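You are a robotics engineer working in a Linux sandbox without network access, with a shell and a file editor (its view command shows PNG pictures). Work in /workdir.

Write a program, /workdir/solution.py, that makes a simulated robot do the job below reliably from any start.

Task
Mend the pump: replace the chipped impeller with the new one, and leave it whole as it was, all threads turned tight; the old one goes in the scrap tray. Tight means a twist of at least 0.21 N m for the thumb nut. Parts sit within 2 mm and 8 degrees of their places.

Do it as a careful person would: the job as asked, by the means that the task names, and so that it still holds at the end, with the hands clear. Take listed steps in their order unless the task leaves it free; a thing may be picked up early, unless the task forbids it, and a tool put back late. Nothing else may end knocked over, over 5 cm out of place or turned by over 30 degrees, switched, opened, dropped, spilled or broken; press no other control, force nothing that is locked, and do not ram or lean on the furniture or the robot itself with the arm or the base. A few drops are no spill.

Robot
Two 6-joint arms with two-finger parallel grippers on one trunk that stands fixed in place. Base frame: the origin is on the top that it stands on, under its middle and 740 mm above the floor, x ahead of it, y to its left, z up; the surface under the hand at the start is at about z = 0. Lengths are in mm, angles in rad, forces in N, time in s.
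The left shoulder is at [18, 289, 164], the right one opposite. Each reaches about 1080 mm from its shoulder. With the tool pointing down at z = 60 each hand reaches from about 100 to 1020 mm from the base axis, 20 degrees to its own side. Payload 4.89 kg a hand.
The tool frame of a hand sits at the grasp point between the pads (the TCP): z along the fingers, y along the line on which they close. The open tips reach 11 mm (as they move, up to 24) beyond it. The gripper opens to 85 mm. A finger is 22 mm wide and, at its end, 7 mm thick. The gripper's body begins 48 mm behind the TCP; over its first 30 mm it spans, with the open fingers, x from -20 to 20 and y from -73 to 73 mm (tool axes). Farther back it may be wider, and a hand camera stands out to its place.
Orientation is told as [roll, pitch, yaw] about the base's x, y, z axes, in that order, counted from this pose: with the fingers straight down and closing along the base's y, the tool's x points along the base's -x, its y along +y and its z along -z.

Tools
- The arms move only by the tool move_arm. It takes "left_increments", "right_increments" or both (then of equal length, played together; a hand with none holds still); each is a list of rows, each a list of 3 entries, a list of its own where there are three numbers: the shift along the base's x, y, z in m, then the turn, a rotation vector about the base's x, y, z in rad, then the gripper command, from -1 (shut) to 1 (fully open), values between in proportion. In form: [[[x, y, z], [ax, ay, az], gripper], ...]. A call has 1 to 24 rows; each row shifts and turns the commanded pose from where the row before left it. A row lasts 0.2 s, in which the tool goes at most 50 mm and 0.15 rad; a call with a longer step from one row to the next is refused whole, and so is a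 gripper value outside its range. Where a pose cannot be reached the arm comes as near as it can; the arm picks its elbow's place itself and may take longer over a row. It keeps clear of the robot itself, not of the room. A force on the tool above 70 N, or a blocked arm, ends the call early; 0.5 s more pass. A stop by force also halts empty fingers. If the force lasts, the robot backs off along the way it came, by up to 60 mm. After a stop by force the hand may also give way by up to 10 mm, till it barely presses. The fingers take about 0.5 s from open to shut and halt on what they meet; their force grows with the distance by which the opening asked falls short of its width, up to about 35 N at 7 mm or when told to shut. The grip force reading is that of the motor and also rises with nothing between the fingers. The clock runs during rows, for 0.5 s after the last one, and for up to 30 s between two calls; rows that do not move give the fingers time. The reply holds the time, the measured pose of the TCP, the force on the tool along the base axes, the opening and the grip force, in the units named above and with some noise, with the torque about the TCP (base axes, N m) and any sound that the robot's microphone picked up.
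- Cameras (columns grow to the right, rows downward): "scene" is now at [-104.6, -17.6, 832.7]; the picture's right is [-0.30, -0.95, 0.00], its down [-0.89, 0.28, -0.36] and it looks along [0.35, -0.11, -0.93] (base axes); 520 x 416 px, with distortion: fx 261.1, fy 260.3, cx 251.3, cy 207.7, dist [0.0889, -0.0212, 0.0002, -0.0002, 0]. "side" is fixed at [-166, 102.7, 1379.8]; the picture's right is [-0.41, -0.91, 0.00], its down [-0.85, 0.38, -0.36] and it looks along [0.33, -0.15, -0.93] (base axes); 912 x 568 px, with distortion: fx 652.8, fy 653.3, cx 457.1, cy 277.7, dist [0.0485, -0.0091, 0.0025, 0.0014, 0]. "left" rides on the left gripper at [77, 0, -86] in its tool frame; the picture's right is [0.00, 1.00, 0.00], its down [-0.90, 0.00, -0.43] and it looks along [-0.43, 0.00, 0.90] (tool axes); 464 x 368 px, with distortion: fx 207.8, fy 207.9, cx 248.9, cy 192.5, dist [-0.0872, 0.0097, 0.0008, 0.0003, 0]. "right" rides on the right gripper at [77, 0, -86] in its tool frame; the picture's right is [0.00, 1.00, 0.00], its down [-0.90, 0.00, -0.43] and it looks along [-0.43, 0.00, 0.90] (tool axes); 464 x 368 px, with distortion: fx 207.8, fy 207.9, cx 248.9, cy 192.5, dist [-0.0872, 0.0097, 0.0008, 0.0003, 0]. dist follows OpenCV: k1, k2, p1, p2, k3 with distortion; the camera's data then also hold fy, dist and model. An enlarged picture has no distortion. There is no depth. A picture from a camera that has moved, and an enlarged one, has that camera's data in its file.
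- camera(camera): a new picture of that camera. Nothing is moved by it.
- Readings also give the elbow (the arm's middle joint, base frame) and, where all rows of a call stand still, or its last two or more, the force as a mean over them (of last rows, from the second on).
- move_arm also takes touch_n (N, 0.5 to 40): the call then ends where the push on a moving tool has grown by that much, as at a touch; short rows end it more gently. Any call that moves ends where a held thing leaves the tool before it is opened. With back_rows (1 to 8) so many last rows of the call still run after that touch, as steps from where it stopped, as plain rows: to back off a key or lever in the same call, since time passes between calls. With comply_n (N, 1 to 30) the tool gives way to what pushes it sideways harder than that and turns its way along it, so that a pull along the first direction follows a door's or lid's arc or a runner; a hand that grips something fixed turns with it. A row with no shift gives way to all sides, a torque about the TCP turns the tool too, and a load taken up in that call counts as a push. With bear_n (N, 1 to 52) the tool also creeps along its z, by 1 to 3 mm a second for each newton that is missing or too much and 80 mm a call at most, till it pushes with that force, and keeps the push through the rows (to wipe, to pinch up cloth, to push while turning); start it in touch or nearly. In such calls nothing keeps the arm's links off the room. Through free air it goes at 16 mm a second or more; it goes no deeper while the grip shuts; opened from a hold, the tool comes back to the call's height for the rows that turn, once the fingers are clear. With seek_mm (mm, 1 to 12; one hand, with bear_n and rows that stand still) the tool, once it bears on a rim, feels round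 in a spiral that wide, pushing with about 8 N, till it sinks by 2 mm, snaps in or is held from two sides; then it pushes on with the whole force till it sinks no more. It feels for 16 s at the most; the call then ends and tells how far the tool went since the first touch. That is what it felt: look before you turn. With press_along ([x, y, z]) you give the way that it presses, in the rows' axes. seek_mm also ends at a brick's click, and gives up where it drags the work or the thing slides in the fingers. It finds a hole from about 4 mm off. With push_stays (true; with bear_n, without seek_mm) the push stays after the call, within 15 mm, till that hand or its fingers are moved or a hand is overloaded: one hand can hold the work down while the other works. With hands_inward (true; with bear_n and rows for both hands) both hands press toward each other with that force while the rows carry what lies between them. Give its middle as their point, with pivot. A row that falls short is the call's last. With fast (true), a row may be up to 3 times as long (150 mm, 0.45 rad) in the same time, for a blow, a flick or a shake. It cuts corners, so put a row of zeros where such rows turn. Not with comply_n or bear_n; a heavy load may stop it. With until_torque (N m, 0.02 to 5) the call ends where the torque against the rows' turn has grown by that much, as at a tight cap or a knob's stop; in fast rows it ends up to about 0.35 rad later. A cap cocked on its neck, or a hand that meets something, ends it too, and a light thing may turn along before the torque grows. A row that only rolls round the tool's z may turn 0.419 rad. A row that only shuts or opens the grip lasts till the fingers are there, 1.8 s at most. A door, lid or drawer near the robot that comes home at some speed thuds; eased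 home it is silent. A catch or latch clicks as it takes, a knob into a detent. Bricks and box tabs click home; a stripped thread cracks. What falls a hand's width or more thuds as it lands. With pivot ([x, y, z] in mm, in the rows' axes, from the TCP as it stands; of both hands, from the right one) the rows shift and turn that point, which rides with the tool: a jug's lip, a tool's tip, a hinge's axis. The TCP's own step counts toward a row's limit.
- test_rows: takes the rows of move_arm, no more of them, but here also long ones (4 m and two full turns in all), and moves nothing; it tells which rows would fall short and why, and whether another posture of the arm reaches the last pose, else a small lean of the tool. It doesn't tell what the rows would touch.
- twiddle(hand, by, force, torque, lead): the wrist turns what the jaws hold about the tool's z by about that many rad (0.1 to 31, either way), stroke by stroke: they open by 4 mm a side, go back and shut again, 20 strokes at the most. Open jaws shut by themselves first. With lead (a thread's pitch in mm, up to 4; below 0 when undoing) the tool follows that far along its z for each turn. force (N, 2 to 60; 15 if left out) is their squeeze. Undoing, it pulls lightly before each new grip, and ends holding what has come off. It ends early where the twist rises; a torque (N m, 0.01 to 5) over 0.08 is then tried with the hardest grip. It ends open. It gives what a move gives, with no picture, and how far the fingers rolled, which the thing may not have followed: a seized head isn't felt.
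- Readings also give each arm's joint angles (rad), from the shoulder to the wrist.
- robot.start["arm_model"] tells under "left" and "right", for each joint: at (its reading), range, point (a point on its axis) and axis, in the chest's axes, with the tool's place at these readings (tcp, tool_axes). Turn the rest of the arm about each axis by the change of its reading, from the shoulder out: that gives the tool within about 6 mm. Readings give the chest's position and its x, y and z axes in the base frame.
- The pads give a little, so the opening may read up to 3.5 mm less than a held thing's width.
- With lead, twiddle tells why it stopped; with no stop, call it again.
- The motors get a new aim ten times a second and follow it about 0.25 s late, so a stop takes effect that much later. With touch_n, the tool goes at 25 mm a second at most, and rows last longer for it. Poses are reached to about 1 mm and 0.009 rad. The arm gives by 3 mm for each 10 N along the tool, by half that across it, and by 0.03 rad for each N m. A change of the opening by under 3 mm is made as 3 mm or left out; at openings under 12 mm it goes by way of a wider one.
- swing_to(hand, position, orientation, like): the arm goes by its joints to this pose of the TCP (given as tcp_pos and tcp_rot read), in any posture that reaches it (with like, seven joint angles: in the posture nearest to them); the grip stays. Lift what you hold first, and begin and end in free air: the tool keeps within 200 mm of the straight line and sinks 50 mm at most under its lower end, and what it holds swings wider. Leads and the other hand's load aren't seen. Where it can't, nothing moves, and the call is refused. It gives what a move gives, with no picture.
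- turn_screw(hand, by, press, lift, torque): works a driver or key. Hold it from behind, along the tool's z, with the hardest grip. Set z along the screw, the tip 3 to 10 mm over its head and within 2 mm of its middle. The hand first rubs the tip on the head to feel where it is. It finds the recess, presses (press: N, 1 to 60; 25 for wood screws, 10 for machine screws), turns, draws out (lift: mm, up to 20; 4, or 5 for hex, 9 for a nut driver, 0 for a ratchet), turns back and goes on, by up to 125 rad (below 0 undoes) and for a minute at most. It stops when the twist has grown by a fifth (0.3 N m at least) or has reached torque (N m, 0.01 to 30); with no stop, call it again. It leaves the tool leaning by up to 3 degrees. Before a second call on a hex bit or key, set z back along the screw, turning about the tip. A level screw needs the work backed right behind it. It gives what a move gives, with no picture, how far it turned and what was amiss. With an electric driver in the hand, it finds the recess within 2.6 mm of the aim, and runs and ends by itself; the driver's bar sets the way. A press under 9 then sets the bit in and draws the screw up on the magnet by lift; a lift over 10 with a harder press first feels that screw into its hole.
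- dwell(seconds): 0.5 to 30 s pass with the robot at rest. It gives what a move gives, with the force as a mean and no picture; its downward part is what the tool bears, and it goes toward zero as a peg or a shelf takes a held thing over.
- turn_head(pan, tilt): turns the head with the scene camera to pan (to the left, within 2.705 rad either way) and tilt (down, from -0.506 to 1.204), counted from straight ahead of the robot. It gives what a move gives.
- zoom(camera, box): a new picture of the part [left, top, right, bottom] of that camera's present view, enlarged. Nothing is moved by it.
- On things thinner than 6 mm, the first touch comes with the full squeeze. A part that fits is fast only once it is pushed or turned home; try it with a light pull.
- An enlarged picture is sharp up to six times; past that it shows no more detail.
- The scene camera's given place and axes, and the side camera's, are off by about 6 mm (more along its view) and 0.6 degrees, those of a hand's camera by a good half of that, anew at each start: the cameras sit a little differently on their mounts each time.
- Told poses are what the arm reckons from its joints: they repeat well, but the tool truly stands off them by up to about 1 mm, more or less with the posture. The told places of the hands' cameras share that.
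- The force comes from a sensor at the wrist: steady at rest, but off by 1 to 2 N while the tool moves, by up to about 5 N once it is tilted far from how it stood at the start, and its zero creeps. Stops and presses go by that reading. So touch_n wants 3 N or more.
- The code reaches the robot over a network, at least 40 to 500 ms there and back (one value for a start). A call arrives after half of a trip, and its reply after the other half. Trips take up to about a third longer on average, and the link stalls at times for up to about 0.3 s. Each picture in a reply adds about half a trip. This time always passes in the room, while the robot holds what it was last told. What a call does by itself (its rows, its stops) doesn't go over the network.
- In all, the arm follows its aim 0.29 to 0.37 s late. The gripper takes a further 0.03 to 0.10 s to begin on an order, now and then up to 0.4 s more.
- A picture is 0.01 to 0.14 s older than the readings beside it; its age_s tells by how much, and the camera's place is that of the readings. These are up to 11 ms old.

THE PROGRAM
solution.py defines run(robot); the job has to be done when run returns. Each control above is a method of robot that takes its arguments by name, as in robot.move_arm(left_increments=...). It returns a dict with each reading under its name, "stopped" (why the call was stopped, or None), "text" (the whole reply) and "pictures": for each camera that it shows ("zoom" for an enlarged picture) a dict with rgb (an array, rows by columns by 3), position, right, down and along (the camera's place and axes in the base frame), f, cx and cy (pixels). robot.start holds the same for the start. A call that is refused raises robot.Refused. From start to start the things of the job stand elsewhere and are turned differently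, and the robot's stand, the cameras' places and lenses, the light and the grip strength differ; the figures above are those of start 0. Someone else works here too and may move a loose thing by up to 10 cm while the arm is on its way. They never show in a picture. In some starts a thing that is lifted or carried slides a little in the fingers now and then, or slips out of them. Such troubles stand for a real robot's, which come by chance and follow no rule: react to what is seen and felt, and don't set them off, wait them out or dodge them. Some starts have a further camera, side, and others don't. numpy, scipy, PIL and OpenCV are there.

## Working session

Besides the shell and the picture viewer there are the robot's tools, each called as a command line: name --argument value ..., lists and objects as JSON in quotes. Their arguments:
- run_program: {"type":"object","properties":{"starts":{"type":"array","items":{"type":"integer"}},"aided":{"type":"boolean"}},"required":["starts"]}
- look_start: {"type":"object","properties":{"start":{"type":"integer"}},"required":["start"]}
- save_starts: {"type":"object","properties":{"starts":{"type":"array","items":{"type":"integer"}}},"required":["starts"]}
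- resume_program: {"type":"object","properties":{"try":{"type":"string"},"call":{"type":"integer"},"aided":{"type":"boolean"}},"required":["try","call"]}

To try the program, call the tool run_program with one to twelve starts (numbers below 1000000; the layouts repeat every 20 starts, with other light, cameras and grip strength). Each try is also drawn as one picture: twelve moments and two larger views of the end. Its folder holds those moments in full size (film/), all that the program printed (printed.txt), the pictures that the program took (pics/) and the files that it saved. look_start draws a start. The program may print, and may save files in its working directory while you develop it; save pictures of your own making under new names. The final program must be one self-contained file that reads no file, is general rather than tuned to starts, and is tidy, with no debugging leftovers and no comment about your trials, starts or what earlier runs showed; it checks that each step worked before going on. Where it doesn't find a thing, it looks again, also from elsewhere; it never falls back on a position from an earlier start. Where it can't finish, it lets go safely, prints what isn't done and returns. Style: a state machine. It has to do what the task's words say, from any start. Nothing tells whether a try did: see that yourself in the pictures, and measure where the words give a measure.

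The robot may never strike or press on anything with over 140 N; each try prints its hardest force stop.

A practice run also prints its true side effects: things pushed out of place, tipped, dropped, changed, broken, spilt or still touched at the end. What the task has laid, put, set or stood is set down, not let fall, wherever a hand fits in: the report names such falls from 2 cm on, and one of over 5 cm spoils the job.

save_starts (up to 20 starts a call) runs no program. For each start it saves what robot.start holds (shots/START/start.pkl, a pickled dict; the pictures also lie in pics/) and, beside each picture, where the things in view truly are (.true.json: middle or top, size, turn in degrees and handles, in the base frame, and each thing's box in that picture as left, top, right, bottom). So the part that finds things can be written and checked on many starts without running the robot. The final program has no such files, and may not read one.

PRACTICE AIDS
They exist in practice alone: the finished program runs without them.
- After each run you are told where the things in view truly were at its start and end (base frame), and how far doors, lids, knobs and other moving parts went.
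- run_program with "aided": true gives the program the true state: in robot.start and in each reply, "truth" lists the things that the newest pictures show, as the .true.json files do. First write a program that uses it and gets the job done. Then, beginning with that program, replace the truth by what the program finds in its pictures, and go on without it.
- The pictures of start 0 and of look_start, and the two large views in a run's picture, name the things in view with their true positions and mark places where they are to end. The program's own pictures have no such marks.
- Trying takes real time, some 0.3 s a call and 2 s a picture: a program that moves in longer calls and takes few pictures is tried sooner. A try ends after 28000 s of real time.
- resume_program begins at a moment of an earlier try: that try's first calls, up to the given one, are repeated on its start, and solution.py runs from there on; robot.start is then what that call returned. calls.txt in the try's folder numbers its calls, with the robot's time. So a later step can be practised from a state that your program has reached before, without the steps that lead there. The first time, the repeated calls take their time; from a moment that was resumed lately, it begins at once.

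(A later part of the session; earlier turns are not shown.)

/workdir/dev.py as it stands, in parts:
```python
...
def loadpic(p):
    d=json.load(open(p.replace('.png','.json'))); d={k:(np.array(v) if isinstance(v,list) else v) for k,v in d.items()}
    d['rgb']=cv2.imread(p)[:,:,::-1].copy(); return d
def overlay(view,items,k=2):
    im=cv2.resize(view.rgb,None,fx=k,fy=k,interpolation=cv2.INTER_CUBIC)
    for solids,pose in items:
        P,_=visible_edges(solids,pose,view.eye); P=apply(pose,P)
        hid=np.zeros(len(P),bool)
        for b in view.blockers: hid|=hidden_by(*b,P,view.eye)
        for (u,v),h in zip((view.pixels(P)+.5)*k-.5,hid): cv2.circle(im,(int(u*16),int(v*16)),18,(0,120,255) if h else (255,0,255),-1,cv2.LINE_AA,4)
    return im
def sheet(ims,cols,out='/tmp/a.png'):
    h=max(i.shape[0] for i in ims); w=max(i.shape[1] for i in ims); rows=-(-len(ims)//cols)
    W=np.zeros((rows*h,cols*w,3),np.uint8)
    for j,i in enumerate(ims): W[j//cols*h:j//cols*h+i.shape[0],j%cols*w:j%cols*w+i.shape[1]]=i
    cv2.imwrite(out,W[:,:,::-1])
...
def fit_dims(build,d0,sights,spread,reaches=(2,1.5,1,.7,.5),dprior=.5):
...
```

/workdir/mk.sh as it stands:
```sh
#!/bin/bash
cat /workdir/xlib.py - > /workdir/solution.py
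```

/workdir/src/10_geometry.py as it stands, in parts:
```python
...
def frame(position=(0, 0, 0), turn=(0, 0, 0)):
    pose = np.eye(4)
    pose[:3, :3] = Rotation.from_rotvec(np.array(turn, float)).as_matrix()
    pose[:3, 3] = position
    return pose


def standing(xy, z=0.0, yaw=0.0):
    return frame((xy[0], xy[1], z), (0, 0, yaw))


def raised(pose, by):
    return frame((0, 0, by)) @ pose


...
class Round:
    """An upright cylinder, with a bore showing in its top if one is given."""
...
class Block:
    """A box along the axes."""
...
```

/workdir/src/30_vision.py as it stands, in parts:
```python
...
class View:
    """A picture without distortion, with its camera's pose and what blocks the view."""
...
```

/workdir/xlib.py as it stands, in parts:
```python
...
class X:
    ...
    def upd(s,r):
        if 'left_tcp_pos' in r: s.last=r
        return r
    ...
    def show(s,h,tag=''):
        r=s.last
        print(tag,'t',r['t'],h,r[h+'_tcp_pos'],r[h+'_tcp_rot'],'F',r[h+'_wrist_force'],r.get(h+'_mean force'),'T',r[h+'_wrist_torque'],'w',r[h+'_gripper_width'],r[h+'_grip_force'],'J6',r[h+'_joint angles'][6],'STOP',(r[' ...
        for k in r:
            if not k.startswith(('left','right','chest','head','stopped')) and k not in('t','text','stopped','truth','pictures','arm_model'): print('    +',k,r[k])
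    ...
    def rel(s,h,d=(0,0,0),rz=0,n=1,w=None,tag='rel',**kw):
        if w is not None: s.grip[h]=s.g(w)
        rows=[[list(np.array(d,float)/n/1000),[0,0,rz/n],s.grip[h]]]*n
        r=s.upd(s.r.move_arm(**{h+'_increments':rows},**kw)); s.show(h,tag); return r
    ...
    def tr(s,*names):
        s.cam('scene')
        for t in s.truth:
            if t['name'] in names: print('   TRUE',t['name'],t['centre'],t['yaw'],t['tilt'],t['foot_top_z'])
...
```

View /tmp/a.png

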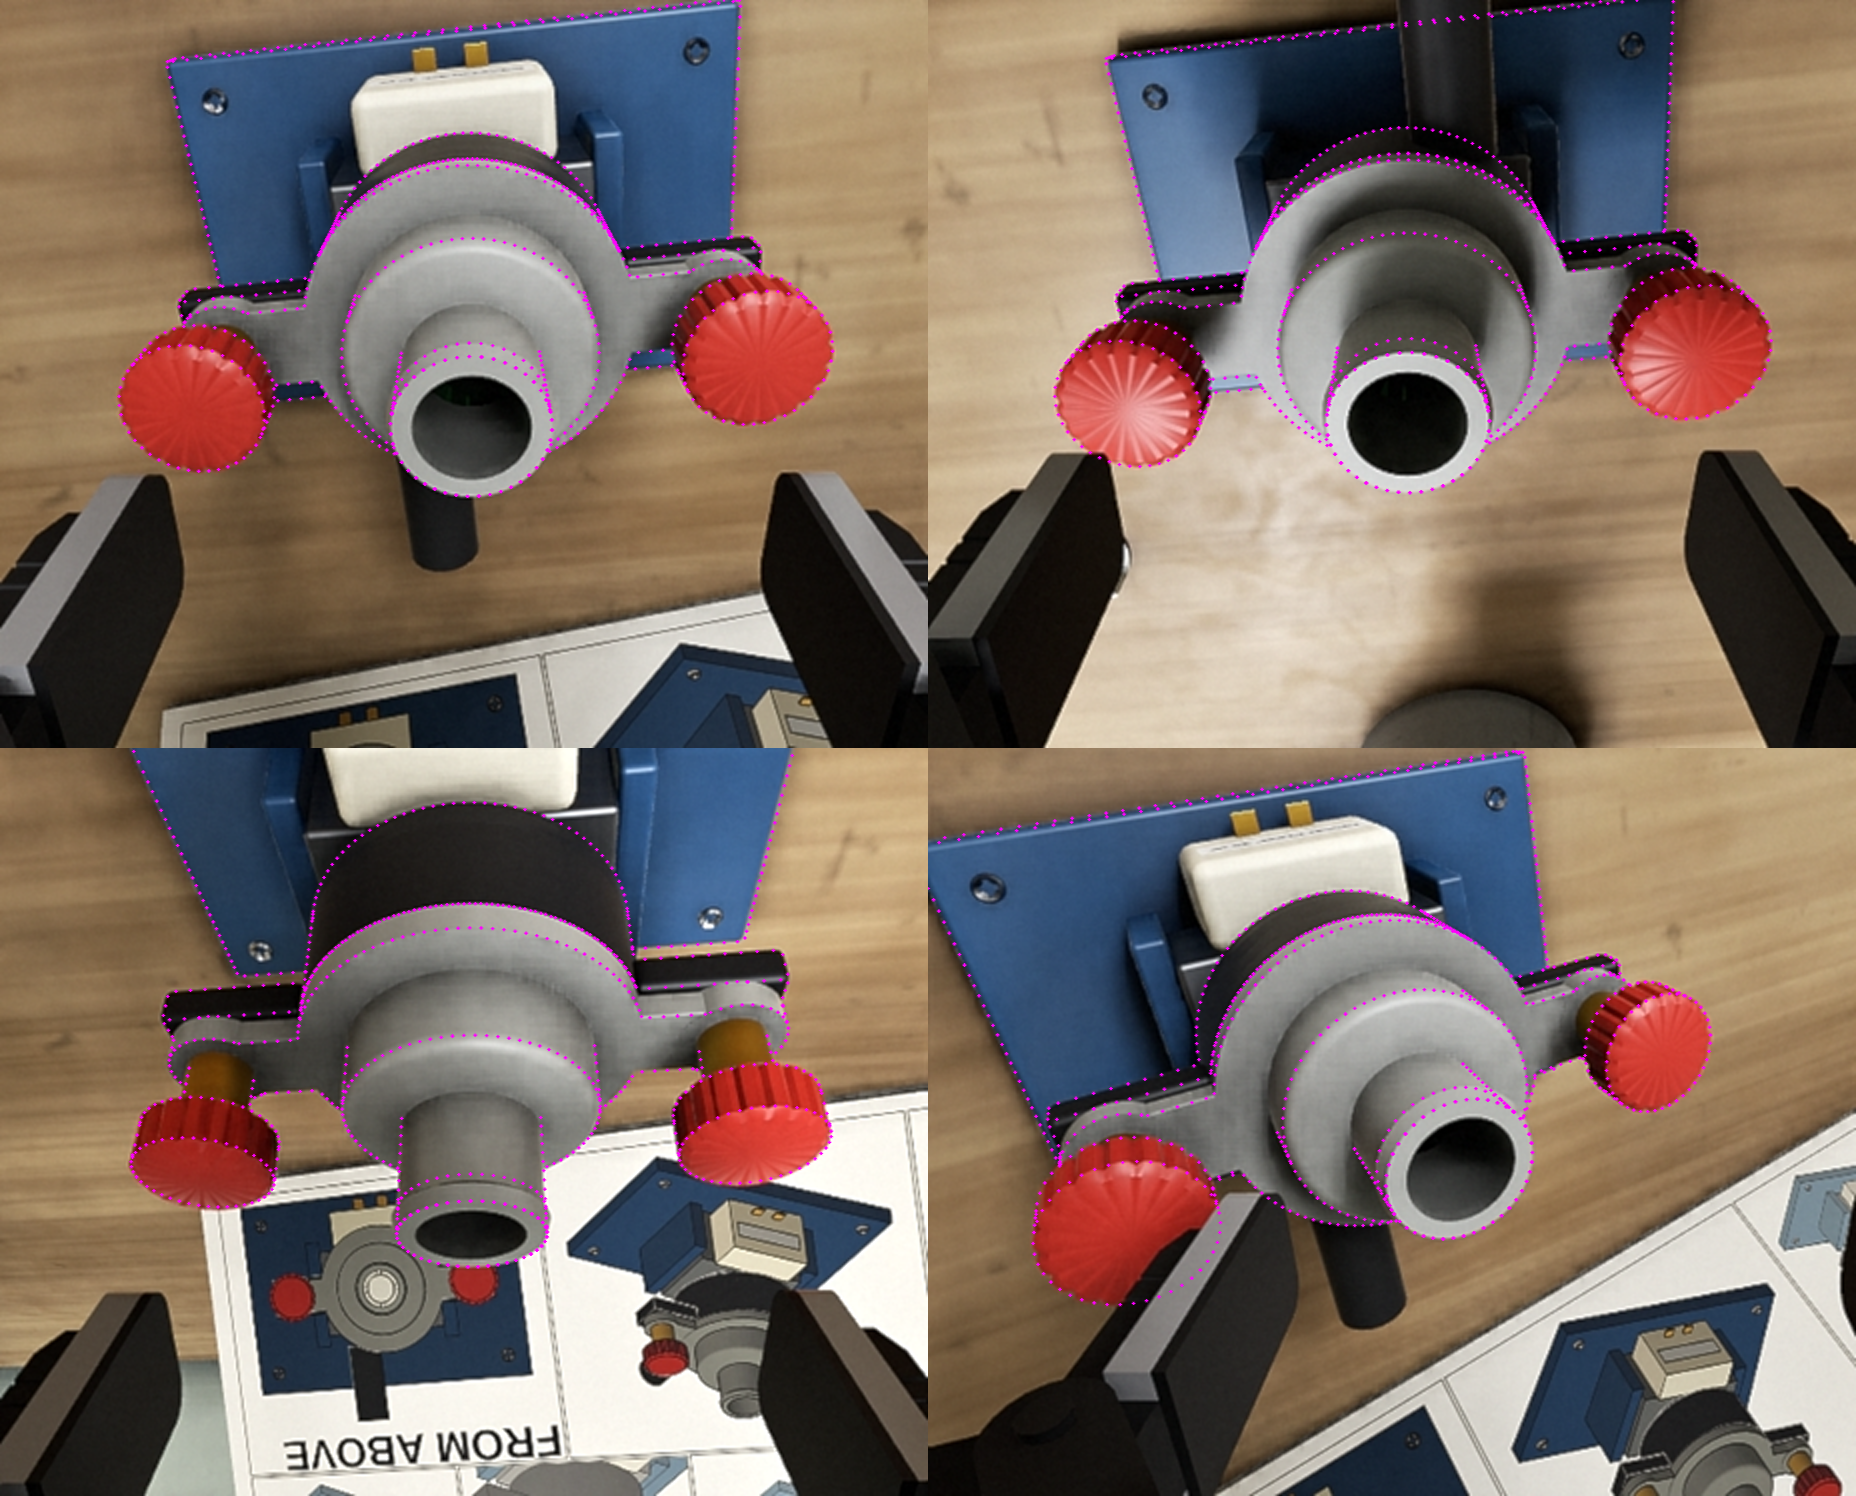

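```bash
cd /workdir && cat > /tmp/t.py <<'E'
import sys; sys.path.insert(0,'/workdir')
from dev import *
p=pickle.load(open('data/p0.pkl','rb')); C=frame(p[:3],p[3:6])
L=lambda n:View(loadpic(f'data/009_start0/{n}.png'),C)
V=[L('191_zoom'),L('194_zoom'),L('227_zoom'),L('186_zoom')]
def build(r,t,vz,vw,vr,hr,hz):
    return [Round(r,0,t),Round(hr,t,hz),Block((-vr,vr),(-vw,vw),(t,vz)),Block((-vw,vw),(-vr,vr),(t,vz))]
d0=dict(r=22,t=3,vz=15,vw=1.2,vr=22,hr=8,hz=30.5)
def sights(u):
    yield V[0],standing((125+u[0],156+u[1]),0,math.radians(-28)+u[2])
    yield V[1],standing((125+u[0],156+u[1]),0,math.radians(-28)+u[2])
    yield V[2],standing((p[6]+u[3],p[7]+u[4]),64+u[6],p[8]+u[5])
u,S=fit_dims(build,d0,sights,[1,1,.05,1,1,.05,1],dprior=2)
ims=[overlay(v,[(S,T)]) for v,T in sights(u)][1:]
def build2(rr,br,lz,st):
    return [Round(36,56,84,bore=rr),Block((-55,55),(-80,80),(0,8)),Block((-10.7,10.7),(34,64),(76,84)),Block((-10.7,10.7),(-34,-64),(76,84)),Round(3,84,st,(0,54)),Round(3,84,st,(0,-54))]
T=standing(p[6:8],0,p[8])
S2=build2(31,26,80,103)
ims[1]=overlay(V[2],[(S,raised(T,64)),(S2,T),([Round(26,79.9,80)],T)])
MOUNT=np.eye(4); MOUNT[:3,:3]=Rotation.from_matrix(np.array([[0,1,0],[-.903,0,-.43],[-.43,0,.903]]).T).as_matrix(); MOUNT[:3,3]=(75.9,.7,-85.6)
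def fingers(w,tip):
    return [b for s in (1,-1) for b in (Block((-11,11),(s*w/2,s*(w/2+7.5)),(tip-38,tip)),Block((-8,8),(s*(w/2+7.5),s*(w/2+15)),(tip-45,tip-3)))]
for n,w,tip in (('205_zoom',16,23),('265_zoom',27.6,22.5),('227_zoom',40,21)):
    v=L(n); ims.append(overlay(v,[(fingers(w,tip),v.told@inverse(MOUNT))]))
v=L('204_right'); ims.append(cv2.resize(v.rgb[15:108,55:171],None,fx=8,fy=8,interpolation=cv2.INTER_CUBIC))
sheet([cv2.resize(i,None,fx=.7,fy=.7,interpolation=cv2.INTER_AREA) for i in ims],3)
E
time python /tmp/t.py; grep -n "zoom\|camera" runs/009_start0/calls.txt | head -60
```

```text
[-0.201 -0.005  0.001  0.768  0.37   0.006  0.995] {'r': 22.11, 't': 2.26, 'vz': 13.23, 'vw': 1.25, 'vr': 22.01, 'hr': 8.0, 'hz': 29.08} med [0.07, 0.07, 0.06]
4:4 7.3 s camera
5:5 7.5 s zoom
8:8 9.8 s camera
9:9 9.9 s zoom
11:11 11.7 s camera
12:12 11.8 s zoom
14:14 49.0 s camera
15:15 49.2 s zoom
16:16 49.4 s zoom
18:18 87.1 s camera
19:19 87.3 s zoom
20:20 87.5 s zoom
24:24 194.9 s camera
25:25 195.0 s zoom
27:27 227.5 s camera
28:28 227.7 s zoom
37:37 240.1 s camera
38:38 240.3 s zoom
39:39 240.4 s camera
45:45 251.6 s camera
50:50 263.4 s camera
55:55 275.0 s camera
60:60 286.8 s camera
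65:65 298.6 s camera
70:70 309.4 s camera
75:75 320.3 s camera
85:85 334.9 s camera
86:86 335.0 s zoom
89:89 337.3 s camera
90:90 337.5 s zoom
93:93 340.9 s camera
94:94 341.1 s zoom
95:95 341.3 s camera
101:101 348.6 s camera
102:102 348.8 s zoom
103:103 348.9 s camera
105:105 350.7 s camera
106:106 350.8 s zoom
111:111 355.9 s camera
112:112 356.1 s zoom
115:115 359.5 s camera
116:116 359.7 s zoom
117:117 359.9 s camera
123:123 367.0 s camera
124:124 367.2 s zoom
125:125 367.4 s camera
127:127 369.3 s camera
128:128 369.4 s zoom
130:130 372.8 s camera
131:131 372.9 s zoom
133:133 376.2 s camera
134:134 376.4 s zoom
138:138 381.7 s camera
139:139 381.8 s zoom
147:147 391.5 s camera
148:148 391.6 s zoom
149:149 391.8 s camera
153:153 398.2 s camera
154:154 398.4 s zoom
156:156 399.7 s camera
real	0m1.142s
user	0m1.239s
sys	0m0.094s
```

View /tmp/a.png

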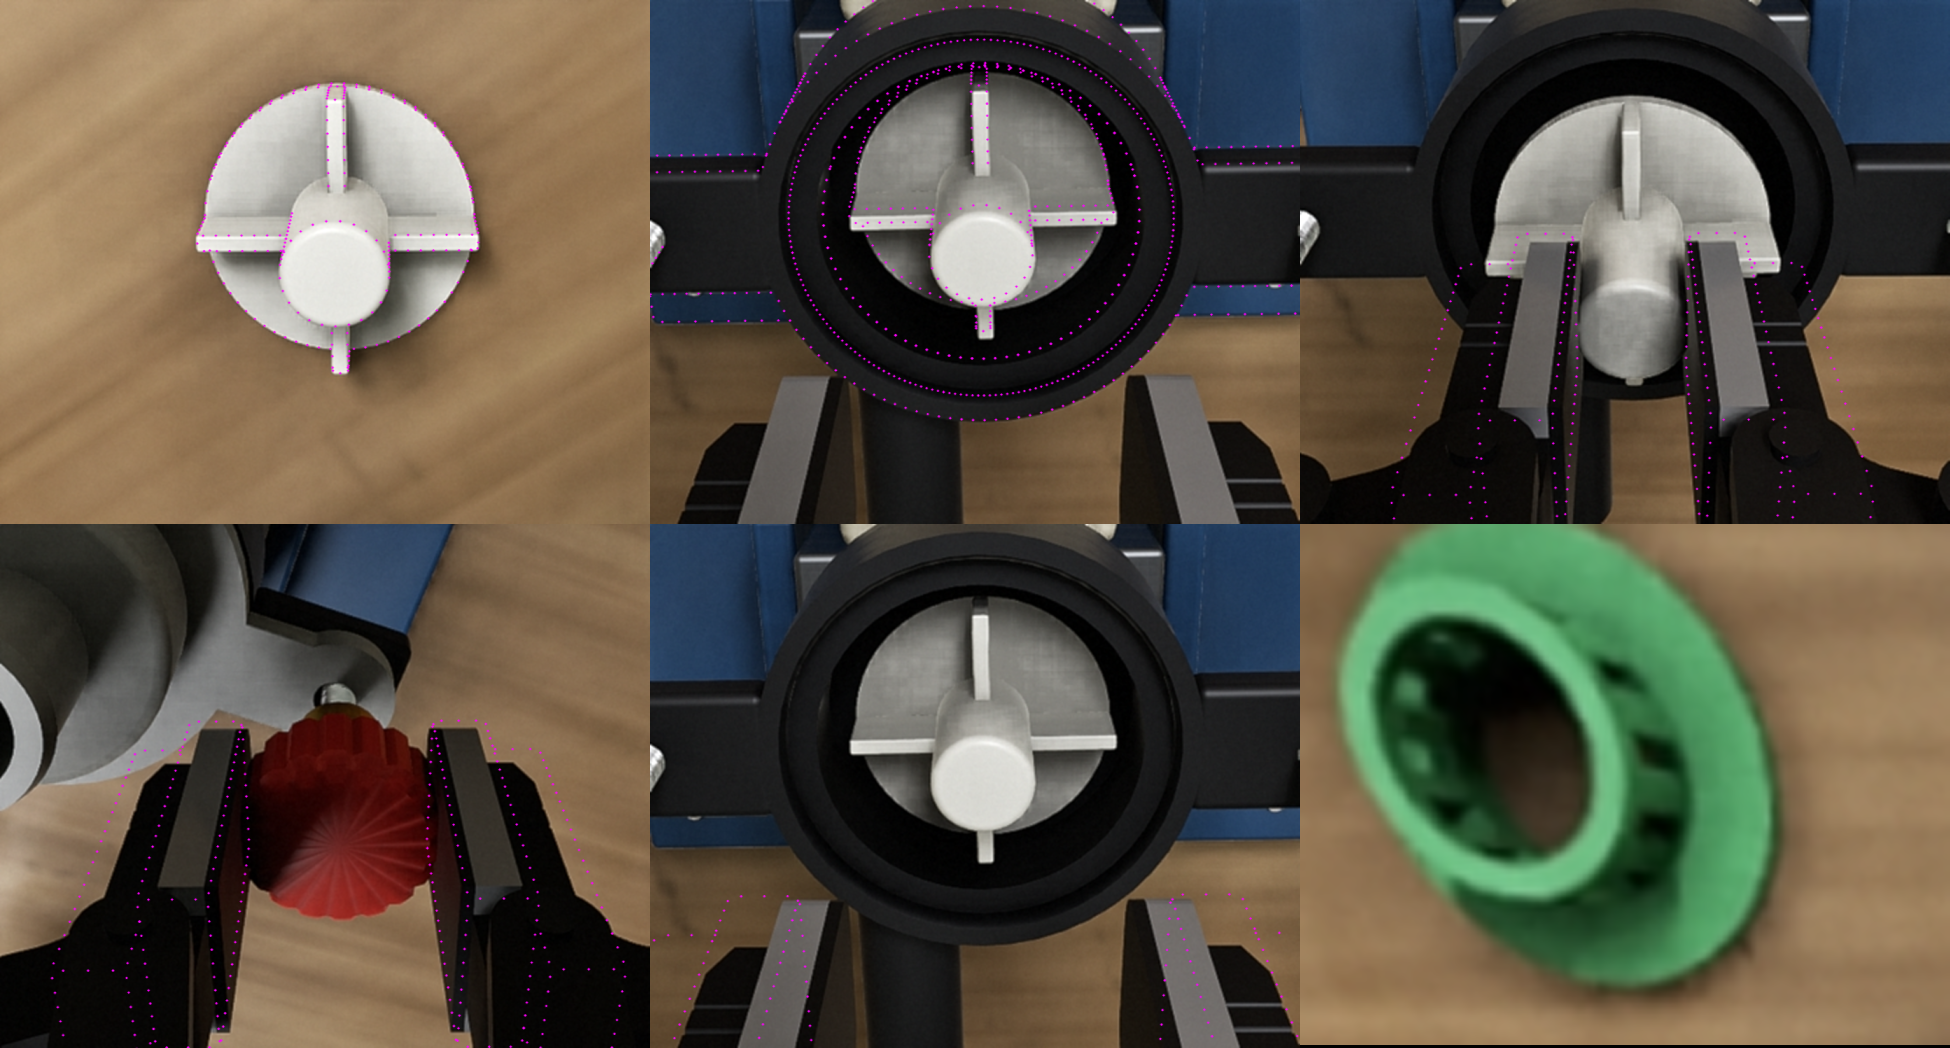

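```bash
cd /workdir && for r in 007 008 009; do echo == $r; cut -c1-260 runs/${r}_start0/printed.txt | grep -v "^goto\|^view\|^fine" | tail -42; done; python - <<'E'
import pickle
st=pickle.load(open('/workdir/shots/3/start.pkl','rb')); print(st['arm_model']['right']); print([k for k in st]); print(st['chest position'])
for s in range(0,20,3):
    st=pickle.load(open(f'/workdir/shots/{s}/start.pkl','rb')); print(st['chest position'],[st['arm_model'][h]['joints'][0]['point'] for h in ('left','right')])
E
```

```text
== 007
spin t 324.5 right [255.4, 80.2, 152.2] [-0.007, -0.004, 0.008] F [0.9, -0.3, -0.2] None T [0.02, 0.12, 0.0] w 27.6 34.6 J6 0.939 STOP 
rel t 330.5 right [339.4, -90.0, 23.8] [0.002, 0.002, 0.002] F [0.9, -0.4, 2.0] None T [-0.03, 0.15, 0.01] w 27.6 34.3 J6 0.55 STOP stopped in row 5 (right hand): the force on the tool changed by as muc
rel t 331.6 right [339.4, -90.0, 23.7] [0.003, 0.002, 0.002] F [1.2, -0.2, 0.9] [1.14, -0.11, 1.14] T [0.02, 0.18, 0.02] w 42.0 0.0 J6 0.548 STOP 
rel t 337.2 right [262.0, 26.7, 136.5] [0.001, 0.002, 0.085] F [0.1, -0.6, 2.0] [0.38, -0.25, 1.47] T [0.04, 0.05, 0.01] w 27.6 34.6 J6 0.782 STOP 
rel t 339.5 right [261.7, 26.6, 147.9] [0.001, 0.002, 0.085] F [0.7, 0.0, -0.7] None T [0.0, 0.1, 0.0] w 27.6 34.7 J6 0.782 STOP 
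rel t 340.8 right [262.0, 26.6, 197.8] [0.001, 0.002, 0.085] F [0.4, -0.5, -0.7] None T [0.06, 0.07, 0.0] w 27.6 34.9 J6 0.782 STOP 
   TRUE fluff strainer [261.0, 27.0, 91.0] -84.0 0 [80.0, 102.0]
   TRUE pump cover [261.0, 27.0, 169.0] -85.0 0 [145.0, 193.0]
rel t 345.8 right [299.7, 189.5, 52.4] [0.001, 0.002, 0.085] F [0.5, -0.3, 2.2] None T [-0.27, 0.07, -0.01] w 27.6 35.6 J6 0.904 STOP stopped in row 5 (right hand): the force on the tool changed by as muc
rel t 347.0 right [299.7, 189.5, 52.3] [0.002, 0.002, 0.094] F [0.6, -0.2, 0.1] [0.38, -0.27, 0.22] T [0.01, 0.08, 0.02] w 49.6 0.1 J6 0.895 STOP 
   TRUE fluff strainer [261.0, 27.0, 91.0] -84.0 0 [80.0, 102.0]
   TRUE pump cover [299.0, 189.0, 24.0] -85.0 0 [0.0, 48.0]
== 008
rel t 355.8 right [260.2, 26.5, 112.6] [-0.004, 0.0, 0.089] F [0.8, 0.3, 0.5] [0.5, -0.02, 0.89] T [-0.05, 0.1, 0.03] w 36.0 34.7 J6 0.784 STOP 
rel t 358.1 right [260.4, 27.1, 124.6] [-0.004, 0.0, 0.089] F [0.8, -0.5, -0.8] None T [0.05, 0.13, 0.0] w 36.0 34.4 J6 0.785 STOP 
rel t 359.4 right [260.3, 26.8, 174.7] [-0.002, 0.0, 0.089] F [0.9, -0.4, 0.0] None T [0.04, 0.14, 0.0] w 36.0 35.2 J6 0.785 STOP 
   TRUE fluff strainer [261.0, 27.0, 153.0] -84.0 0 [142.0, 164.0]
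   TRUE chipped impeller [261.0, 27.0, 80.0] -85.0 0 [64.0, 95.0]
rel t 364.4 right [170.9, -110.3, 32.5] [-0.002, -0.002, 0.089] F [1.0, 0.8, 0.8] None T [-0.13, 0.14, 0.02] w 36.0 34.5 J6 0.721 STOP stopped in row 5 (right hand): the force on the tool changed by as muc
rel t 365.6 right [170.9, -110.3, 32.4] [0.0, -0.002, 0.089] F [1.0, 0.7, 0.9] [0.97, 0.55, 1.24] T [-0.1, 0.14, 0.02] w 55.2 0.1 J6 0.719 STOP 
   TRUE fluff strainer [172.0, -110.0, 11.0] -84.0 0 [0.0, 22.0]
   TRUE chipped impeller [261.0, 27.0, 80.0] -85.0 0 [64.0, 95.0]
rel t 381.6 right [261.1, 27.1, 109.0] [0.004, 0.002, 0.085] F [0.7, 2.2, 0.2] [0.63, 1.46, 0.09] T [0.03, 0.0, 0.02] w 16.0 34.5 J6 0.784 STOP 
rel t 383.3 right [261.1, 27.2, 109.0] [0.004, 0.002, 0.085] F [0.8, 1.3, -6.0] None T [-0.02, 0.01, 0.02] w 16.0 34.7 J6 0.785 STOP 
rel t 384.6 right [261.2, 27.1, 109.9] [0.002, 0.002, 0.085] F [0.9, 0.4, -10.0] None T [-0.03, 0.09, 0.02] w 16.0 34.5 J6 0.785 STOP 
rel t 386.0 right [261.2, 27.2, 111.6] [0.002, 0.002, 0.085] F [0.5, -0.3, -9.8] None T [0.04, 0.05, 0.02] w 16.0 34.6 J6 0.785 STOP 
rel t 387.3 right [261.3, 26.9, 113.8] [0.002, 0.002, 0.085] F [1.2, 0.2, -9.7] None T [-0.01, 0.15, 0.01] w 16.0 35.3 J6 0.785 STOP 
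rel t 388.7 right [261.3, 27.3, 116.4] [0.002, 0.002, 0.085] F [1.1, 0.6, -8.7] None T [-0.05, 0.15, 0.01] w 16.0 34.4 J6 0.785 STOP 
rel t 390.0 right [261.3, 27.4, 120.3] [0.002, 0.002, 0.085] F [0.9, 0.2, -3.3] None T [-0.01, 0.08, 0.0] w 16.0 34.2 J6 0.785 STOP 
rel t 391.4 right [261.2, 27.4, 171.9] [0.002, 0.002, 0.085] F [1.1, -0.1, -0.8] None T [0.0, 0.17, 0.0] w 16.0 35.0 J6 0.785 STOP 
   TRUE fluff strainer [172.0, -110.0, 11.0] -84.0 0 [0.0, 22.0]
   TRUE chipped impeller [261.0, 27.0, 142.0] -85.0 1 [127.0, 158.0]
== 009
   TRUE thumb nut [339.0, -90.0, 14.0] -176.0 0 [0.0, 28.0]
   TRUE thumb nut [266.0, -27.0, 104.0] 49.0 0 [90.0, 118.0]
t: 557.6
left_tcp_pos: [400.2, 480.2, 379.8]
left_tcp_rot: [-0.002, 0.003, 0.0]
left_wrist_force: [-0.4, 0.0, -0.2]
left_wrist_torque: [0.01, -0.06, 0.01]
left_gripper_width: 85.3
left_grip_force: 0.2
left_joint angles: [-0.574, -0.403, 0.0, 1.801, 1.395, 1.571, -0.574]
left_elbow: [-75.9, 324.0, 555.1]
right_tcp_pos: [265.7, -26.8, 126.1]
right_tcp_rot: [-0.005, 0.002, -0.154]
right_wrist_force: [-0.2, -0.8, 1.3]
right_wrist_torque: [-0.17, 0.21, -0.26]
right_gripper_width: 27.2
right_grip_force: 34.4
right_joint angles: [0.782, 0.0, 0.0, 2.168, 2.162, 1.573, 0.935]
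right_elbow: [55.0, -414.9, 588.9]
right joints allow a turn about the tool's z of: [2.094, -3.84]
chest position: [-0.1, -0.2, 164.2]
chest axes: [[1.0, 0.0, 0.0], [0.0, 1.0, 0.0], [0.0, 0.0, 1.0]]
head pan, tilt: [-0.307, 1.199]
stopped in row 12 (right hand): the torque grew by the amount asked; the commanded pose is now the measured one
spin t 558.8 right [265.7, -26.9, 126.1] [-0.005, 0.002, -0.134] F [-0.1, -0.4, 0.5] None T [0.16, 0.04, 0.29] w 27.2 34.9 J6 0.916 STOP 
rel t 560.1 right [265.7, -26.9, 126.1] [-0.005, 0.002, -0.139] F [0.4, 0.9, -0.4] [0.92, 0.23, 0.81] T [0.17, -0.12, 0.2] w 27.2 34.9 J6 0.923 STOP 
spin t 561.1 right [265.7, -26.8, 126.1] [-0.005, 0.002, -0.175] F [-0.4, -1.8, 2.2] None T [-0.05, 0.26, 0.25] w 27.2 34.8 J6 0.958 STOP 
rel t 562.4 right [265.7, -26.9, 126.1] [-0.003, 0.002, -0.182] F [2.4, 2.3, -0.9] [0.76, 0.24, 0.32] T [-0.43, 0.16, 0.12] w 27.2 34.6 J6 0.963 STOP 
spin t 563.4 right [265.7, -26.8, 126.1] [-0.004, 0.004, -0.215] F [-0.5, -1.6, 2.1] None T [-0.11, 0.16, 0.29] w 27.2 34.5 J6 0.997 STOP 
rel t 564.7 right [265.7, -26.8, 126.1] [-0.004, 0.003, -0.222] F [-0.8, -2.2, 3.0] [0.19, -0.29, 1.02] T [-0.08, 0.25, 0.06] w 27.2 35.2 J6 1.004 STOP 
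spin t 565.7 right [265.8, -26.8, 126.1] [-0.003, 0.004, -0.256] F [1.9, 1.5, -0.1] None T [-0.22, 0.12, 0.43] w 27.2 34.8 J6 1.037 STOP 
rel t 567.1 right [265.8, -26.9, 126.1] [-0.004, 0.003, -0.264] F [-0.8, -1.8, 1.9] [0.63, 0.35, 1.02] T [0.28, 0.12, 0.13] w 27.2 35.0 J6 1.045 STOP 
spin t 568.0 right [265.8, -26.9, 126.1] [-0.003, 0.003, -0.291] F [-0.6, -1.9, 2.5] None T [0.07, 0.11, 0.4] w 27.2 34.4 J6 1.073 STOP 
rel t 569.4 right [265.8, -26.9, 126.1] [-0.003, 0.004, -0.3] F [1.2, 1.0, 0.1] [0.65, 0.01, 1.3] T [0.13, -0.1, 0.25] w 27.6 34.5 J6 1.082 STOP 
spin t 570.3 right [265.8, -26.9, 126.1] [-0.004, 0.003, -0.333] F [-1.0, -1.9, 2.6] None T [0.14, 0.01, 0.41] w 27.6 34.8 J6 1.114 STOP 
rel t 571.7 right [265.8, -26.9, 126.1] [-0.002, 0.003, -0.341] F [1.5, 1.5, -0.2] [0.42, 0.16, 1.16] T [-0.46, 0.17, 0.13] w 27.6 34.6 J6 1.121 STOP 
spin t 572.6 right [265.8, -26.9, 126.1] [-0.004, 0.004, -0.37] F [-0.7, -1.8, 3.0] None T [-0.03, 0.16, 0.45] w 27.6 34.9 J6 1.152 STOP 
rel t 574.0 right [265.8, -26.9, 126.0] [-0.002, 0.003, -0.381] F [3.1, 3.1, -0.1] [0.91, 0.06, 1.11] T [-0.23, 0.06, 0.26] w 27.6 34.4 J6 1.161 STOP 
spin t 574.9 right [265.8, -26.9, 126.0] [-0.002, 0.004, -0.408] F [2.2, 0.6, 0.6] None T [-0.14, 0.18, 0.49] w 27.6 34.4 J6 1.19 STOP 
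rel t 576.3 right [265.8, -26.9, 126.0] [-0.002, 0.004, -0.419] F [1.9, 0.5, 0.8] [0.98, -0.47, 2.11] T [-0.32, 0.37, 0.17] w 27.6 35.0 J6 1.199 STOP 
   TRUE thumb nut [339.0, -90.0, 14.0] -176.0 0 [0.0, 28.0]
   TRUE thumb nut [266.0, -27.0, 104.0] 35.0 0 [90.0, 118.0]
{'at': [0.12584, -0.03229, 0.0, 1.44025, 1.40866, 1.57027, 0.12654], 'range': [[-2.96706, 2.96706], [-1.65806, 1.95477], [0.0, 0.0], [0.03491, 2.86234], [-1.15192, 4.76475], [-2.96706, 2.96706], [-3.05433, 3.05433]], 'point': [[60.0, -420.0, 0.0], [42.7, -283.1, 0.0], [42.7, -283.1, 0.0], [45.5, -414.8, 424.8], [429.3, -366.2, 488.4], [413.3, -240.3, 488.4], [512.6, -227.6, 388.5]], 'axis': [[0.0, 0.0, 1.0], [-0.1255, 0.9921, 0.0], [0.0, 0.0, 0.0], [-0.1255, 0.9921, 0.0], [0.1255, -0.9921, 0.0], [-0.9921, -0.1255, -0.0007], [0.0006, 0.0006, -1.0]], 'slides': [False, False, False, False, False, False, False], 'tcp': [512.7, -227.6, 246.4], 'tool_axes': [[-1.0, 0.0008, -0.0006], [0.0008, 1.0, 0.0006], [0.0006, 0.0006, -1.0]]}
['stopped', 'text', 't', 'left_tcp_pos', 'left_tcp_rot', 'left_wrist_force', 'left_wrist_torque', 'left_gripper_width', 'left_grip_force', 'left_joint angles', 'left_elbow', 'right_tcp_pos', 'right_tcp_rot', 'right_wrist_force', 'right_wrist_torque', 'right_gripper_width', 'right_grip_force', 'right_joint angles', 'right_elbow', 'chest position', 'chest axes', 'head pan, tilt', 'pictures', 'arm_model']
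[-0.1, -0.0, 164.1]Traceback (most recent call last):
  File "<stdin>", line 4, in <module>
KeyError: 'joints'
```

```bash
cd /workdir && sed -n 283,293p runs/009_start0/calls.txt; cut -c1-250 runs/009_start0/printed.txt | grep -v "^goto\|^view\|^fine" | sed -n 8,62p
./mk.sh <<'E'
def run(robot):
    x=X(robot); h='right'; x.grip[h]=-1
    x.rel(h,w=38,n=2)
    x.tr('thumb nut')
    for tq in (0.3,0.3,0.4,0.6,1.0,2.0):
        t0=x.last['t']
        r=x.upd(robot.twiddle(hand=h,by=1.5,force=30,torque=tq,lead=1)); x.show(h,'twiddle %s'%tq)
        print('   ',r['t']-t0,r['text'].split('head pan')[1][20:])
        x.tr('thumb nut')
    x.rel(h,w=60,n=2); x.rel(h,(0,0,80),n=2)
    for d,a in ((40,.41),(10,.41),(3,.41)):
        try: x.rel(h,(0,d,0),rz=a,n=1)
        except robot.Refused as e: print('refused',d,a,e)
    x.rel(h,(0,120,0),rz=1.2,n=3,fast=True)
    x.rel(h,n=1)
    x.rel(h,n=1)
E
```

```text
283 569.4 s move_arm
284 570.3 s move_arm
285 571.7 s move_arm
286 572.6 s move_arm
287 574.0 s move_arm
288 574.9 s move_arm
289 576.3 s move_arm
290 576.4 s camera
rel t 431.6 right [261.5, 26.6, 120.5] [-0.002, 0.004, 0.091] F [1.0, 0.5, -0.2] None T [0.0, 0.06, 0.01] w 16.0 35.0 J6 0.778 STOP stopped in row 6 (right hand): the force on the tool changed by as muc
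rel t 432.7 right [261.6, 26.6, 120.5] [-0.002, 0.004, 0.091] F [-0.1, -0.4, 2.9] None T [-0.02, 0.04, 0.02] w 16.0 34.9 J6 0.778 STOP 
rel t 433.9 right [262.0, 26.8, 119.4] [-0.002, 0.004, 0.091] F [0.3, -1.0, 5.2] None T [0.02, 0.12, 0.02] w 16.0 34.7 J6 0.778 STOP 
rel t 435.0 right [262.2, 27.1, 118.7] [-0.002, 0.004, 0.091] F [-0.2, -0.7, 6.1] None T [-0.06, 0.09, 0.02] w 16.0 35.0 J6 0.778 STOP 
rel t 436.2 right [262.1, 27.1, 118.5] [-0.002, 0.0, 0.091] F [-0.9, -1.5, 10.0] None T [-0.16, 0.18, 0.02] w 16.0 34.9 J6 0.778 STOP 
rel t 437.3 right [262.2, 27.0, 117.5] [0.004, -0.002, 0.091] F [0.1, 1.1, 10.1] None T [-0.1, 0.14, 0.02] w 16.0 34.6 J6 0.778 STOP 
rel t 438.5 right [262.2, 26.9, 116.4] [0.002, -0.002, 0.091] F [-0.2, 0.9, 13.7] None T [-0.11, 0.13, 0.02] w 16.0 34.4 J6 0.778 STOP 
rel t 439.6 right [262.0, 27.0, 116.0] [0.002, -0.005, 0.091] F [1.1, -0.8, 16.6] None T [-0.13, 0.09, 0.02] w 16.0 34.2 J6 0.78 STOP 
rel t 440.8 right [262.4, 27.1, 114.6] [0.002, -0.002, 0.091] F [-0.6, -0.2, 16.5] None T [-0.11, 0.15, 0.01] w 16.0 34.5 J6 0.778 STOP 
rel t 442.0 right [262.3, 27.1, 114.2] [0.0, -0.004, 0.091] F [0.7, -1.7, 19.2] None T [-0.12, 0.11, 0.02] w 16.0 35.4 J6 0.78 STOP 
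rel t 443.1 right [262.2, 27.2, 113.6] [0.0, -0.006, 0.091] F [0.8, -2.1, 20.4] None T [-0.17, 0.15, 0.02] w 16.0 35.2 J6 0.78 STOP 
rel t 444.3 right [262.3, 27.1, 111.6] [0.0, -0.006, 0.091] F [0.3, -2.9, 21.0] None T [-0.15, 0.14, 0.01] w 16.0 34.8 J6 0.78 STOP 
rel t 445.4 right [262.0, 27.2, 109.8] [0.0, -0.004, 0.091] F [0.1, -3.1, 20.7] None T [-0.18, 0.16, 0.01] w 16.0 34.4 J6 0.78 STOP 
   TRUE new impeller [262.0, 27.0, 81.0] 6.0 1 [65.0, 96.0]
rel t 447.1 right [262.0, 27.1, 109.7] [0.0, -0.006, 0.091] F [4.1, 2.4, -0.8] None T [-0.09, 0.06, 0.02] w 16.0 34.7 J6 0.78 STOP 
rel t 448.2 right [261.0, 26.4, 109.8] [0.0, -0.006, 0.091] F [0.7, 0.2, -0.3] [1.12, 0.63, 0.1] T [-0.04, 0.11, 0.01] w 30.4 0.1 J6 0.782 STOP 
   TRUE new impeller [262.0, 27.0, 81.0] 6.0 1 [65.0, 96.0]
rel t 455.1 right [171.4, -109.3, 32.4] [0.004, -0.005, 0.082] F [0.8, 1.0, 0.4] [0.66, 1.06, 0.44] T [-0.16, 0.13, 0.02] w 36.0 34.3 J6 0.728 STOP 
rel t 462.9 right [261.3, 27.3, 112.3] [-0.002, -0.002, 0.089] F [0.9, 0.7, 1.0] None T [-0.07, 0.09, 0.01] w 36.0 35.2 J6 0.784 STOP stopped in row 10 (right hand): the force on the tool changed by as mu
rel t 464.0 right [261.3, 27.3, 112.2] [-0.002, -0.002, 0.089] F [0.8, 0.6, 0.1] [0.65, 0.57, 0.61] T [-0.1, 0.12, 0.02] w 55.2 0.1 J6 0.784 STOP 
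   TRUE fluff strainer [262.0, 27.0, 91.0] -84.0 0 [80.0, 102.0]
rel t 471.6 right [299.5, 189.8, 53.7] [0.004, -0.002, 0.087] F [0.6, -0.4, 3.1] [0.42, 0.28, 2.12] T [0.05, 0.13, 0.01] w 27.6 34.6 J6 0.902 STOP 
rel t 479.7 right [262.0, 27.5, 137.8] [0.0, 0.0, 0.087] F [1.2, 1.0, 0.9] None T [0.01, 0.17, 0.01] w 27.6 34.8 J6 0.784 STOP stopped in row 10 (right hand): the force on the tool changed by as mu
rel t 480.9 right [262.0, 27.5, 137.8] [0.0, 0.0, 0.087] F [1.2, 0.3, 0.0] [1.08, 0.59, 0.38] T [-0.06, 0.18, 0.02] w 50.0 0.0 J6 0.784 STOP 
   TRUE pump cover [261.0, 27.0, 108.0] -85.0 0 [84.0, 132.0]
rel t 487.4 right [301.8, -129.4, 33.8] [-0.004, 0.007, 0.087] F [0.6, -0.2, 0.9] [0.31, -0.41, 1.04] T [0.02, 0.12, 0.02] w 27.6 34.6 J6 0.428 STOP 
spin t 492.7 right [266.7, -27.0, 160.2] [-0.004, -0.006, -2.7] F [0.5, 0.7, -0.3] None T [-0.11, 0.09, 0.01] w 27.6 34.7 J6 -2.806 STOP 
rel t 496.4 right [265.9, -27.0, 136.4] [0.002, 0.002, -2.7] F [0.1, 0.4, 1.4] None T [-0.08, 0.05, 0.02] w 27.6 35.0 J6 -2.8 STOP stopped in row 4 (right hand): the force on the tool changed by as muc
   TRUE thumb nut [339.0, -90.0, 14.0] -176.0 0 [0.0, 28.0]
   TRUE thumb nut [267.0, -27.0, 116.0] 27.0 0 [103.0, 130.0]
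spin t 500.3 right [265.8, -27.3, 135.1] [-0.007, -0.002, -2.121] F [-0.9, -2.8, 0.6] None T [-0.06, 0.11, 0.02] w 27.6 34.6 J6 2.899 STOP 
   TRUE thumb nut [339.0, -90.0, 14.0] -176.0 0 [0.0, 28.0]
   TRUE thumb nut [267.0, -26.0, 115.0] 61.0 1 [101.0, 129.0]
spin t 504.4 right [266.2, -26.4, 135.2] [0.002, 0.002, -2.706] F [0.4, 0.7, 0.3] None T [-0.12, 0.07, 0.01] w 37.9 0.1 J6 -2.793 STOP 
spin t 509.2 right [266.3, -26.8, 134.3] [0.002, 0.003, -2.121] F [0.1, 0.8, 1.1] None T [-0.15, -0.06, 0.03] w 27.6 34.7 J6 2.902 STOP 
   TRUE thumb nut [339.0, -90.0, 14.0] -176.0 0 [0.0, 28.0]
   TRUE thumb nut [266.0, -27.0, 109.0] 95.0 0 [95.0, 123.0]
spin t 513.3 right [266.2, -26.4, 133.7] [0.0, 0.002, -2.702] F [0.9, -0.4, -0.3] None T [0.03, 0.13, 0.02] w 38.4 0.0 J6 -2.8 STOP 
spin t 517.6 right [266.4, -26.6, 132.9] [0.0, 0.004, -2.122] F [0.9, -0.6, 3.2] None T [-0.13, -0.13, 0.05] w 28.0 34.6 J6 2.902 STOP 
   TRUE thumb nut [339.0, -90.0, 14.0] -176.0 0 [0.0, 28.0]
   TRUE thumb nut [266.0, -27.0, 108.0] 129.0 0 [94.0, 122.0]
spin t 521.8 right [266.1, -26.6, 132.3] [0.0, 0.0, -2.702] F [1.1, 0.3, 0.9] None T [-0.06, 0.17, 0.01] w 38.4 0.1 J6 -2.8 STOP 
spin t 525.7 right [266.4, -26.8, 131.8] [0.0, 0.002, -2.124] F [0.2, -1.4, 3.1] None T [0.0, -0.05, 0.04] w 27.6 35.2 J6 2.904 STOP 
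   TRUE thumb nut [339.0, -90.0, 14.0] -176.0 0 [0.0, 28.0]
   TRUE thumb nut [266.0, -27.0, 107.0] 162.0 0 [93.0, 121.0]
spin t 529.8 right [266.3, -26.7, 131.3] [-0.005, 0.0, -2.703] F [0.1, 0.3, -0.1] None T [-0.06, 0.04, 0.02] w 38.4 0.0 J6 -2.8 STOP 
spin t 534.2 right [266.4, -27.1, 130.2] [-0.004, 0.004, -2.124] F [0.2, -0.7, 2.7] None T [-0.09, 0.06, 0.04] w 28.0 34.8 J6 2.902 STOP 
   TRUE thumb nut [339.0, -90.0, 14.0] -176.0 0 [0.0, 28.0]
   TRUE thumb nut [266.0, -27.0, 106.0] -165.0 0 [92.0, 120.0]
spin t 538.3 right [266.1, -26.8, 129.2] [0.002, 0.002, -2.705] F [0.6, -0.1, 0.0] None T [-0.01, 0.1, 0.01] w 38.4 0.0 J6 -2.794 STOP 
spin t 542.3 right [266.0, -27.1, 128.6] [0.002, 0.002, -2.119] F [0.5, -0.3, 0.5] None T [-0.06, 0.07, 0.05] w 27.6 34.3 J6 2.901 STOP 
   TRUE thumb nut [339.0, -90.0, 14.0] -176.0 0 [0.0, 28.0]
   TRUE thumb nut [266.0, -27.0, 105.0] -131.0 0 [91.0, 119.0]
spin t 546.4 right [266.0, -26.6, 128.2] [-0.007, 0.004, -2.705] F [0.7, 0.3, 0.9] None T [-0.06, 0.11, 0.02] w 37.9 0.0 J6 -2.8 STOP 
spin t 550.3 right [266.4, -26.8, 127.2] [-0.002, 0.003, -2.122] F [0.4, 0.1, 3.1] None T [-0.21, 0.06, 0.05] w 28.0 35.2 J6 2.902 STOP 
```

resume_program --try "009_start0" --call 289 --aided true

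```text
start 0: the program ran to its end; ended at 666 s after 22 calls; force stops 0; side effects: none; picture: runs/012_start0/film.png
truly, at the start (base frame, mm): new impeller middle [125.0, 156.0, 16.0], turned -28.0 degrees; fluff strainer middle [261.0, 27.0, 91.0], turned -85.0 degrees; pump cover middle [261.0, 27.0, 108.0], turned -85.0 degrees; thumb nut middle [256.0, 80.0, 104.0], turned -85.0 degrees; thumb nut middle [266.0, -27.0, 104.0], turned -85.0 degrees; chipped impeller middle [261.0, 27.0, 80.0], turned -85.0 degrees; pump scrap top [268.0, -287.0, 4.0], turned -120.0 degrees; pump leaflet middle [513.0, 126.0, 133.0], turned -76.0 degrees
truly, at the end (base frame, mm): new impeller middle [262.0, 27.0, 81.0], turned 6.0 degrees; fluff strainer middle [262.0, 27.0, 91.0], turned -84.0 degrees; pump cover middle [261.0, 27.0, 108.0], turned -85.0 degrees; thumb nut middle [339.0, -90.0, 14.0], turned -176.0 degrees; thumb nut middle [266.0, -27.0, 104.0], turned 24.0 degrees; chipped impeller middle [269.0, -287.0, 20.0], turned -84.0 degrees; pump scrap top [268.0, -287.0, 4.0], turned -120.0 degrees; pump leaflet middle [513.0, 126.0, 133.0], turned -76.0 degrees; scrap tray middle [268.0, -287.0, 14.0], turned -120.0 degrees
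0.003, -0.487] F [0.3, 0.8, -0.1] [0.39, 0.86, -0.23] T [-0.12, 0.04, 0.02] w 41.2 0.1 J6 1.267 STOP the twist at the wrist rose to the torque asked for
    + fingers rolled 0.0
    + strokes 2
    11.900000000000091 99]
fingers rolled: 0.0
strokes: 2
stopped: the twist at the wrist rose to the torque asked for
   TRUE thumb nut [339.0, -90.0, 14.0] -176.0 0 [0.0, 28.0]
   TRUE thumb nut [266.0, -27.0, 104.0] 30.0 0 [90.0, 118.0]
twiddle 0.6 t 630.5 right [265.7, -26.8, 126.1] [0.0, 0.004, -0.928] F [0.1, 0.2, 0.0] [0.44, 0.29, 0.17] T [-0.05, 0.02, 0.02] w 41.2 0.1 J6 1.709 STOP 
    + fingers rolled 1.501
    + strokes 2
    16.299999999999955 99]
fingers rolled: 1.501
strokes: 2
   TRUE thumb nut [339.0, -90.0, 14.0] -176.0 0 [0.0, 28.0]
   TRUE thumb nut [266.0, -27.0, 104.0] 26.0 0 [90.0, 118.0]
twiddle 1.0 t 645.8 right [266.2, -27.3, 126.3] [-0.003, 0.002, -1.368] F [-0.1, 0.1, -0.1] [0.0, 0.23, -0.04] T [-0.03, 0.0, 0.02] w 41.2 0.0 J6 2.145 STOP 
    + fingers rolled 1.501
    + strokes 2
    15.299999999999955 99]
fingers rolled: 1.501
strokes: 2
   TRUE thumb nut [339.0, -90.0, 14.0] -176.0 0 [0.0, 28.0]
   TRUE thumb nut [266.0, -27.0, 104.0] 25.0 0 [90.0, 118.0]
twiddle 2.0 t 659.9 right [266.0, -28.0, 126.4] [-0.002, 0.003, -1.801] F [0.0, 0.9, -0.1] [-0.09, 0.88, -0.21] T [-0.14, 0.01, 0.02] w 41.2 0.2 J6 2.578 STOP 
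    + fingers rolled 1.501
    + strokes 2
    14.100000000000023 99]
fingers rolled: 1.501
strokes: 2
   TRUE thumb nut [339.0, -90.0, 14.0] -176.0 0 [0.0, 28.0]
   TRUE thumb nut [266.0, -27.0, 104.0] 24.0 0 [90.0, 118.0]
rel t 661.4 right [266.0, -28.0, 126.4] [-0.002, 0.003, -1.801] F [0.0, 0.7, -0.1] [-0.01, 0.88, -0.27] T [-0.11, 0.01, 0.02] w 60.1 0.1 J6 2.578 STOP 
rel t 662.6 right [265.8, -28.0, 206.5] [-0.002, 0.005, -1.801] F [-0.3, 0.3, -0.5] None T [-0.07, -0.03, 0.01] w 60.1 0.0 J6 2.578 STOP 
refused 40 0.41 row 1 steps farther than a row can; nothing moved
refused 10 0.41 row 1 steps farther than a row can; nothing moved
refused 3 0.41 row 1 steps farther than a row can; nothing moved
rel t 664.3 right [266.5, 92.2, 206.7] [-0.005, 0.003, -0.599] F [0.5, 0.4, -1.2] None T [-0.06, 0.07, 0.02] w 60.1 0.0 J6 1.541 STOP 
rel t 665.2 right [266.7, 92.1, 206.8] [-0.002, 0.007, -0.602] F [0.2, 0.3, -0.5] [0.24, 0.42, -0.68] T [-0.06, 0.04, 0.03] w 60.1 0.0 J6 1.543 STOP 
rel t 666.2 right [266.7, 92.1, 206.8] [-0.002, 0.007, -0.602] F [0.2, 0.3, -0.8] [0.28, 0.44, -0.66] T [-0.06, 0.04, 0.03] w 60.1 0.0 J6 1.543 STOP
```

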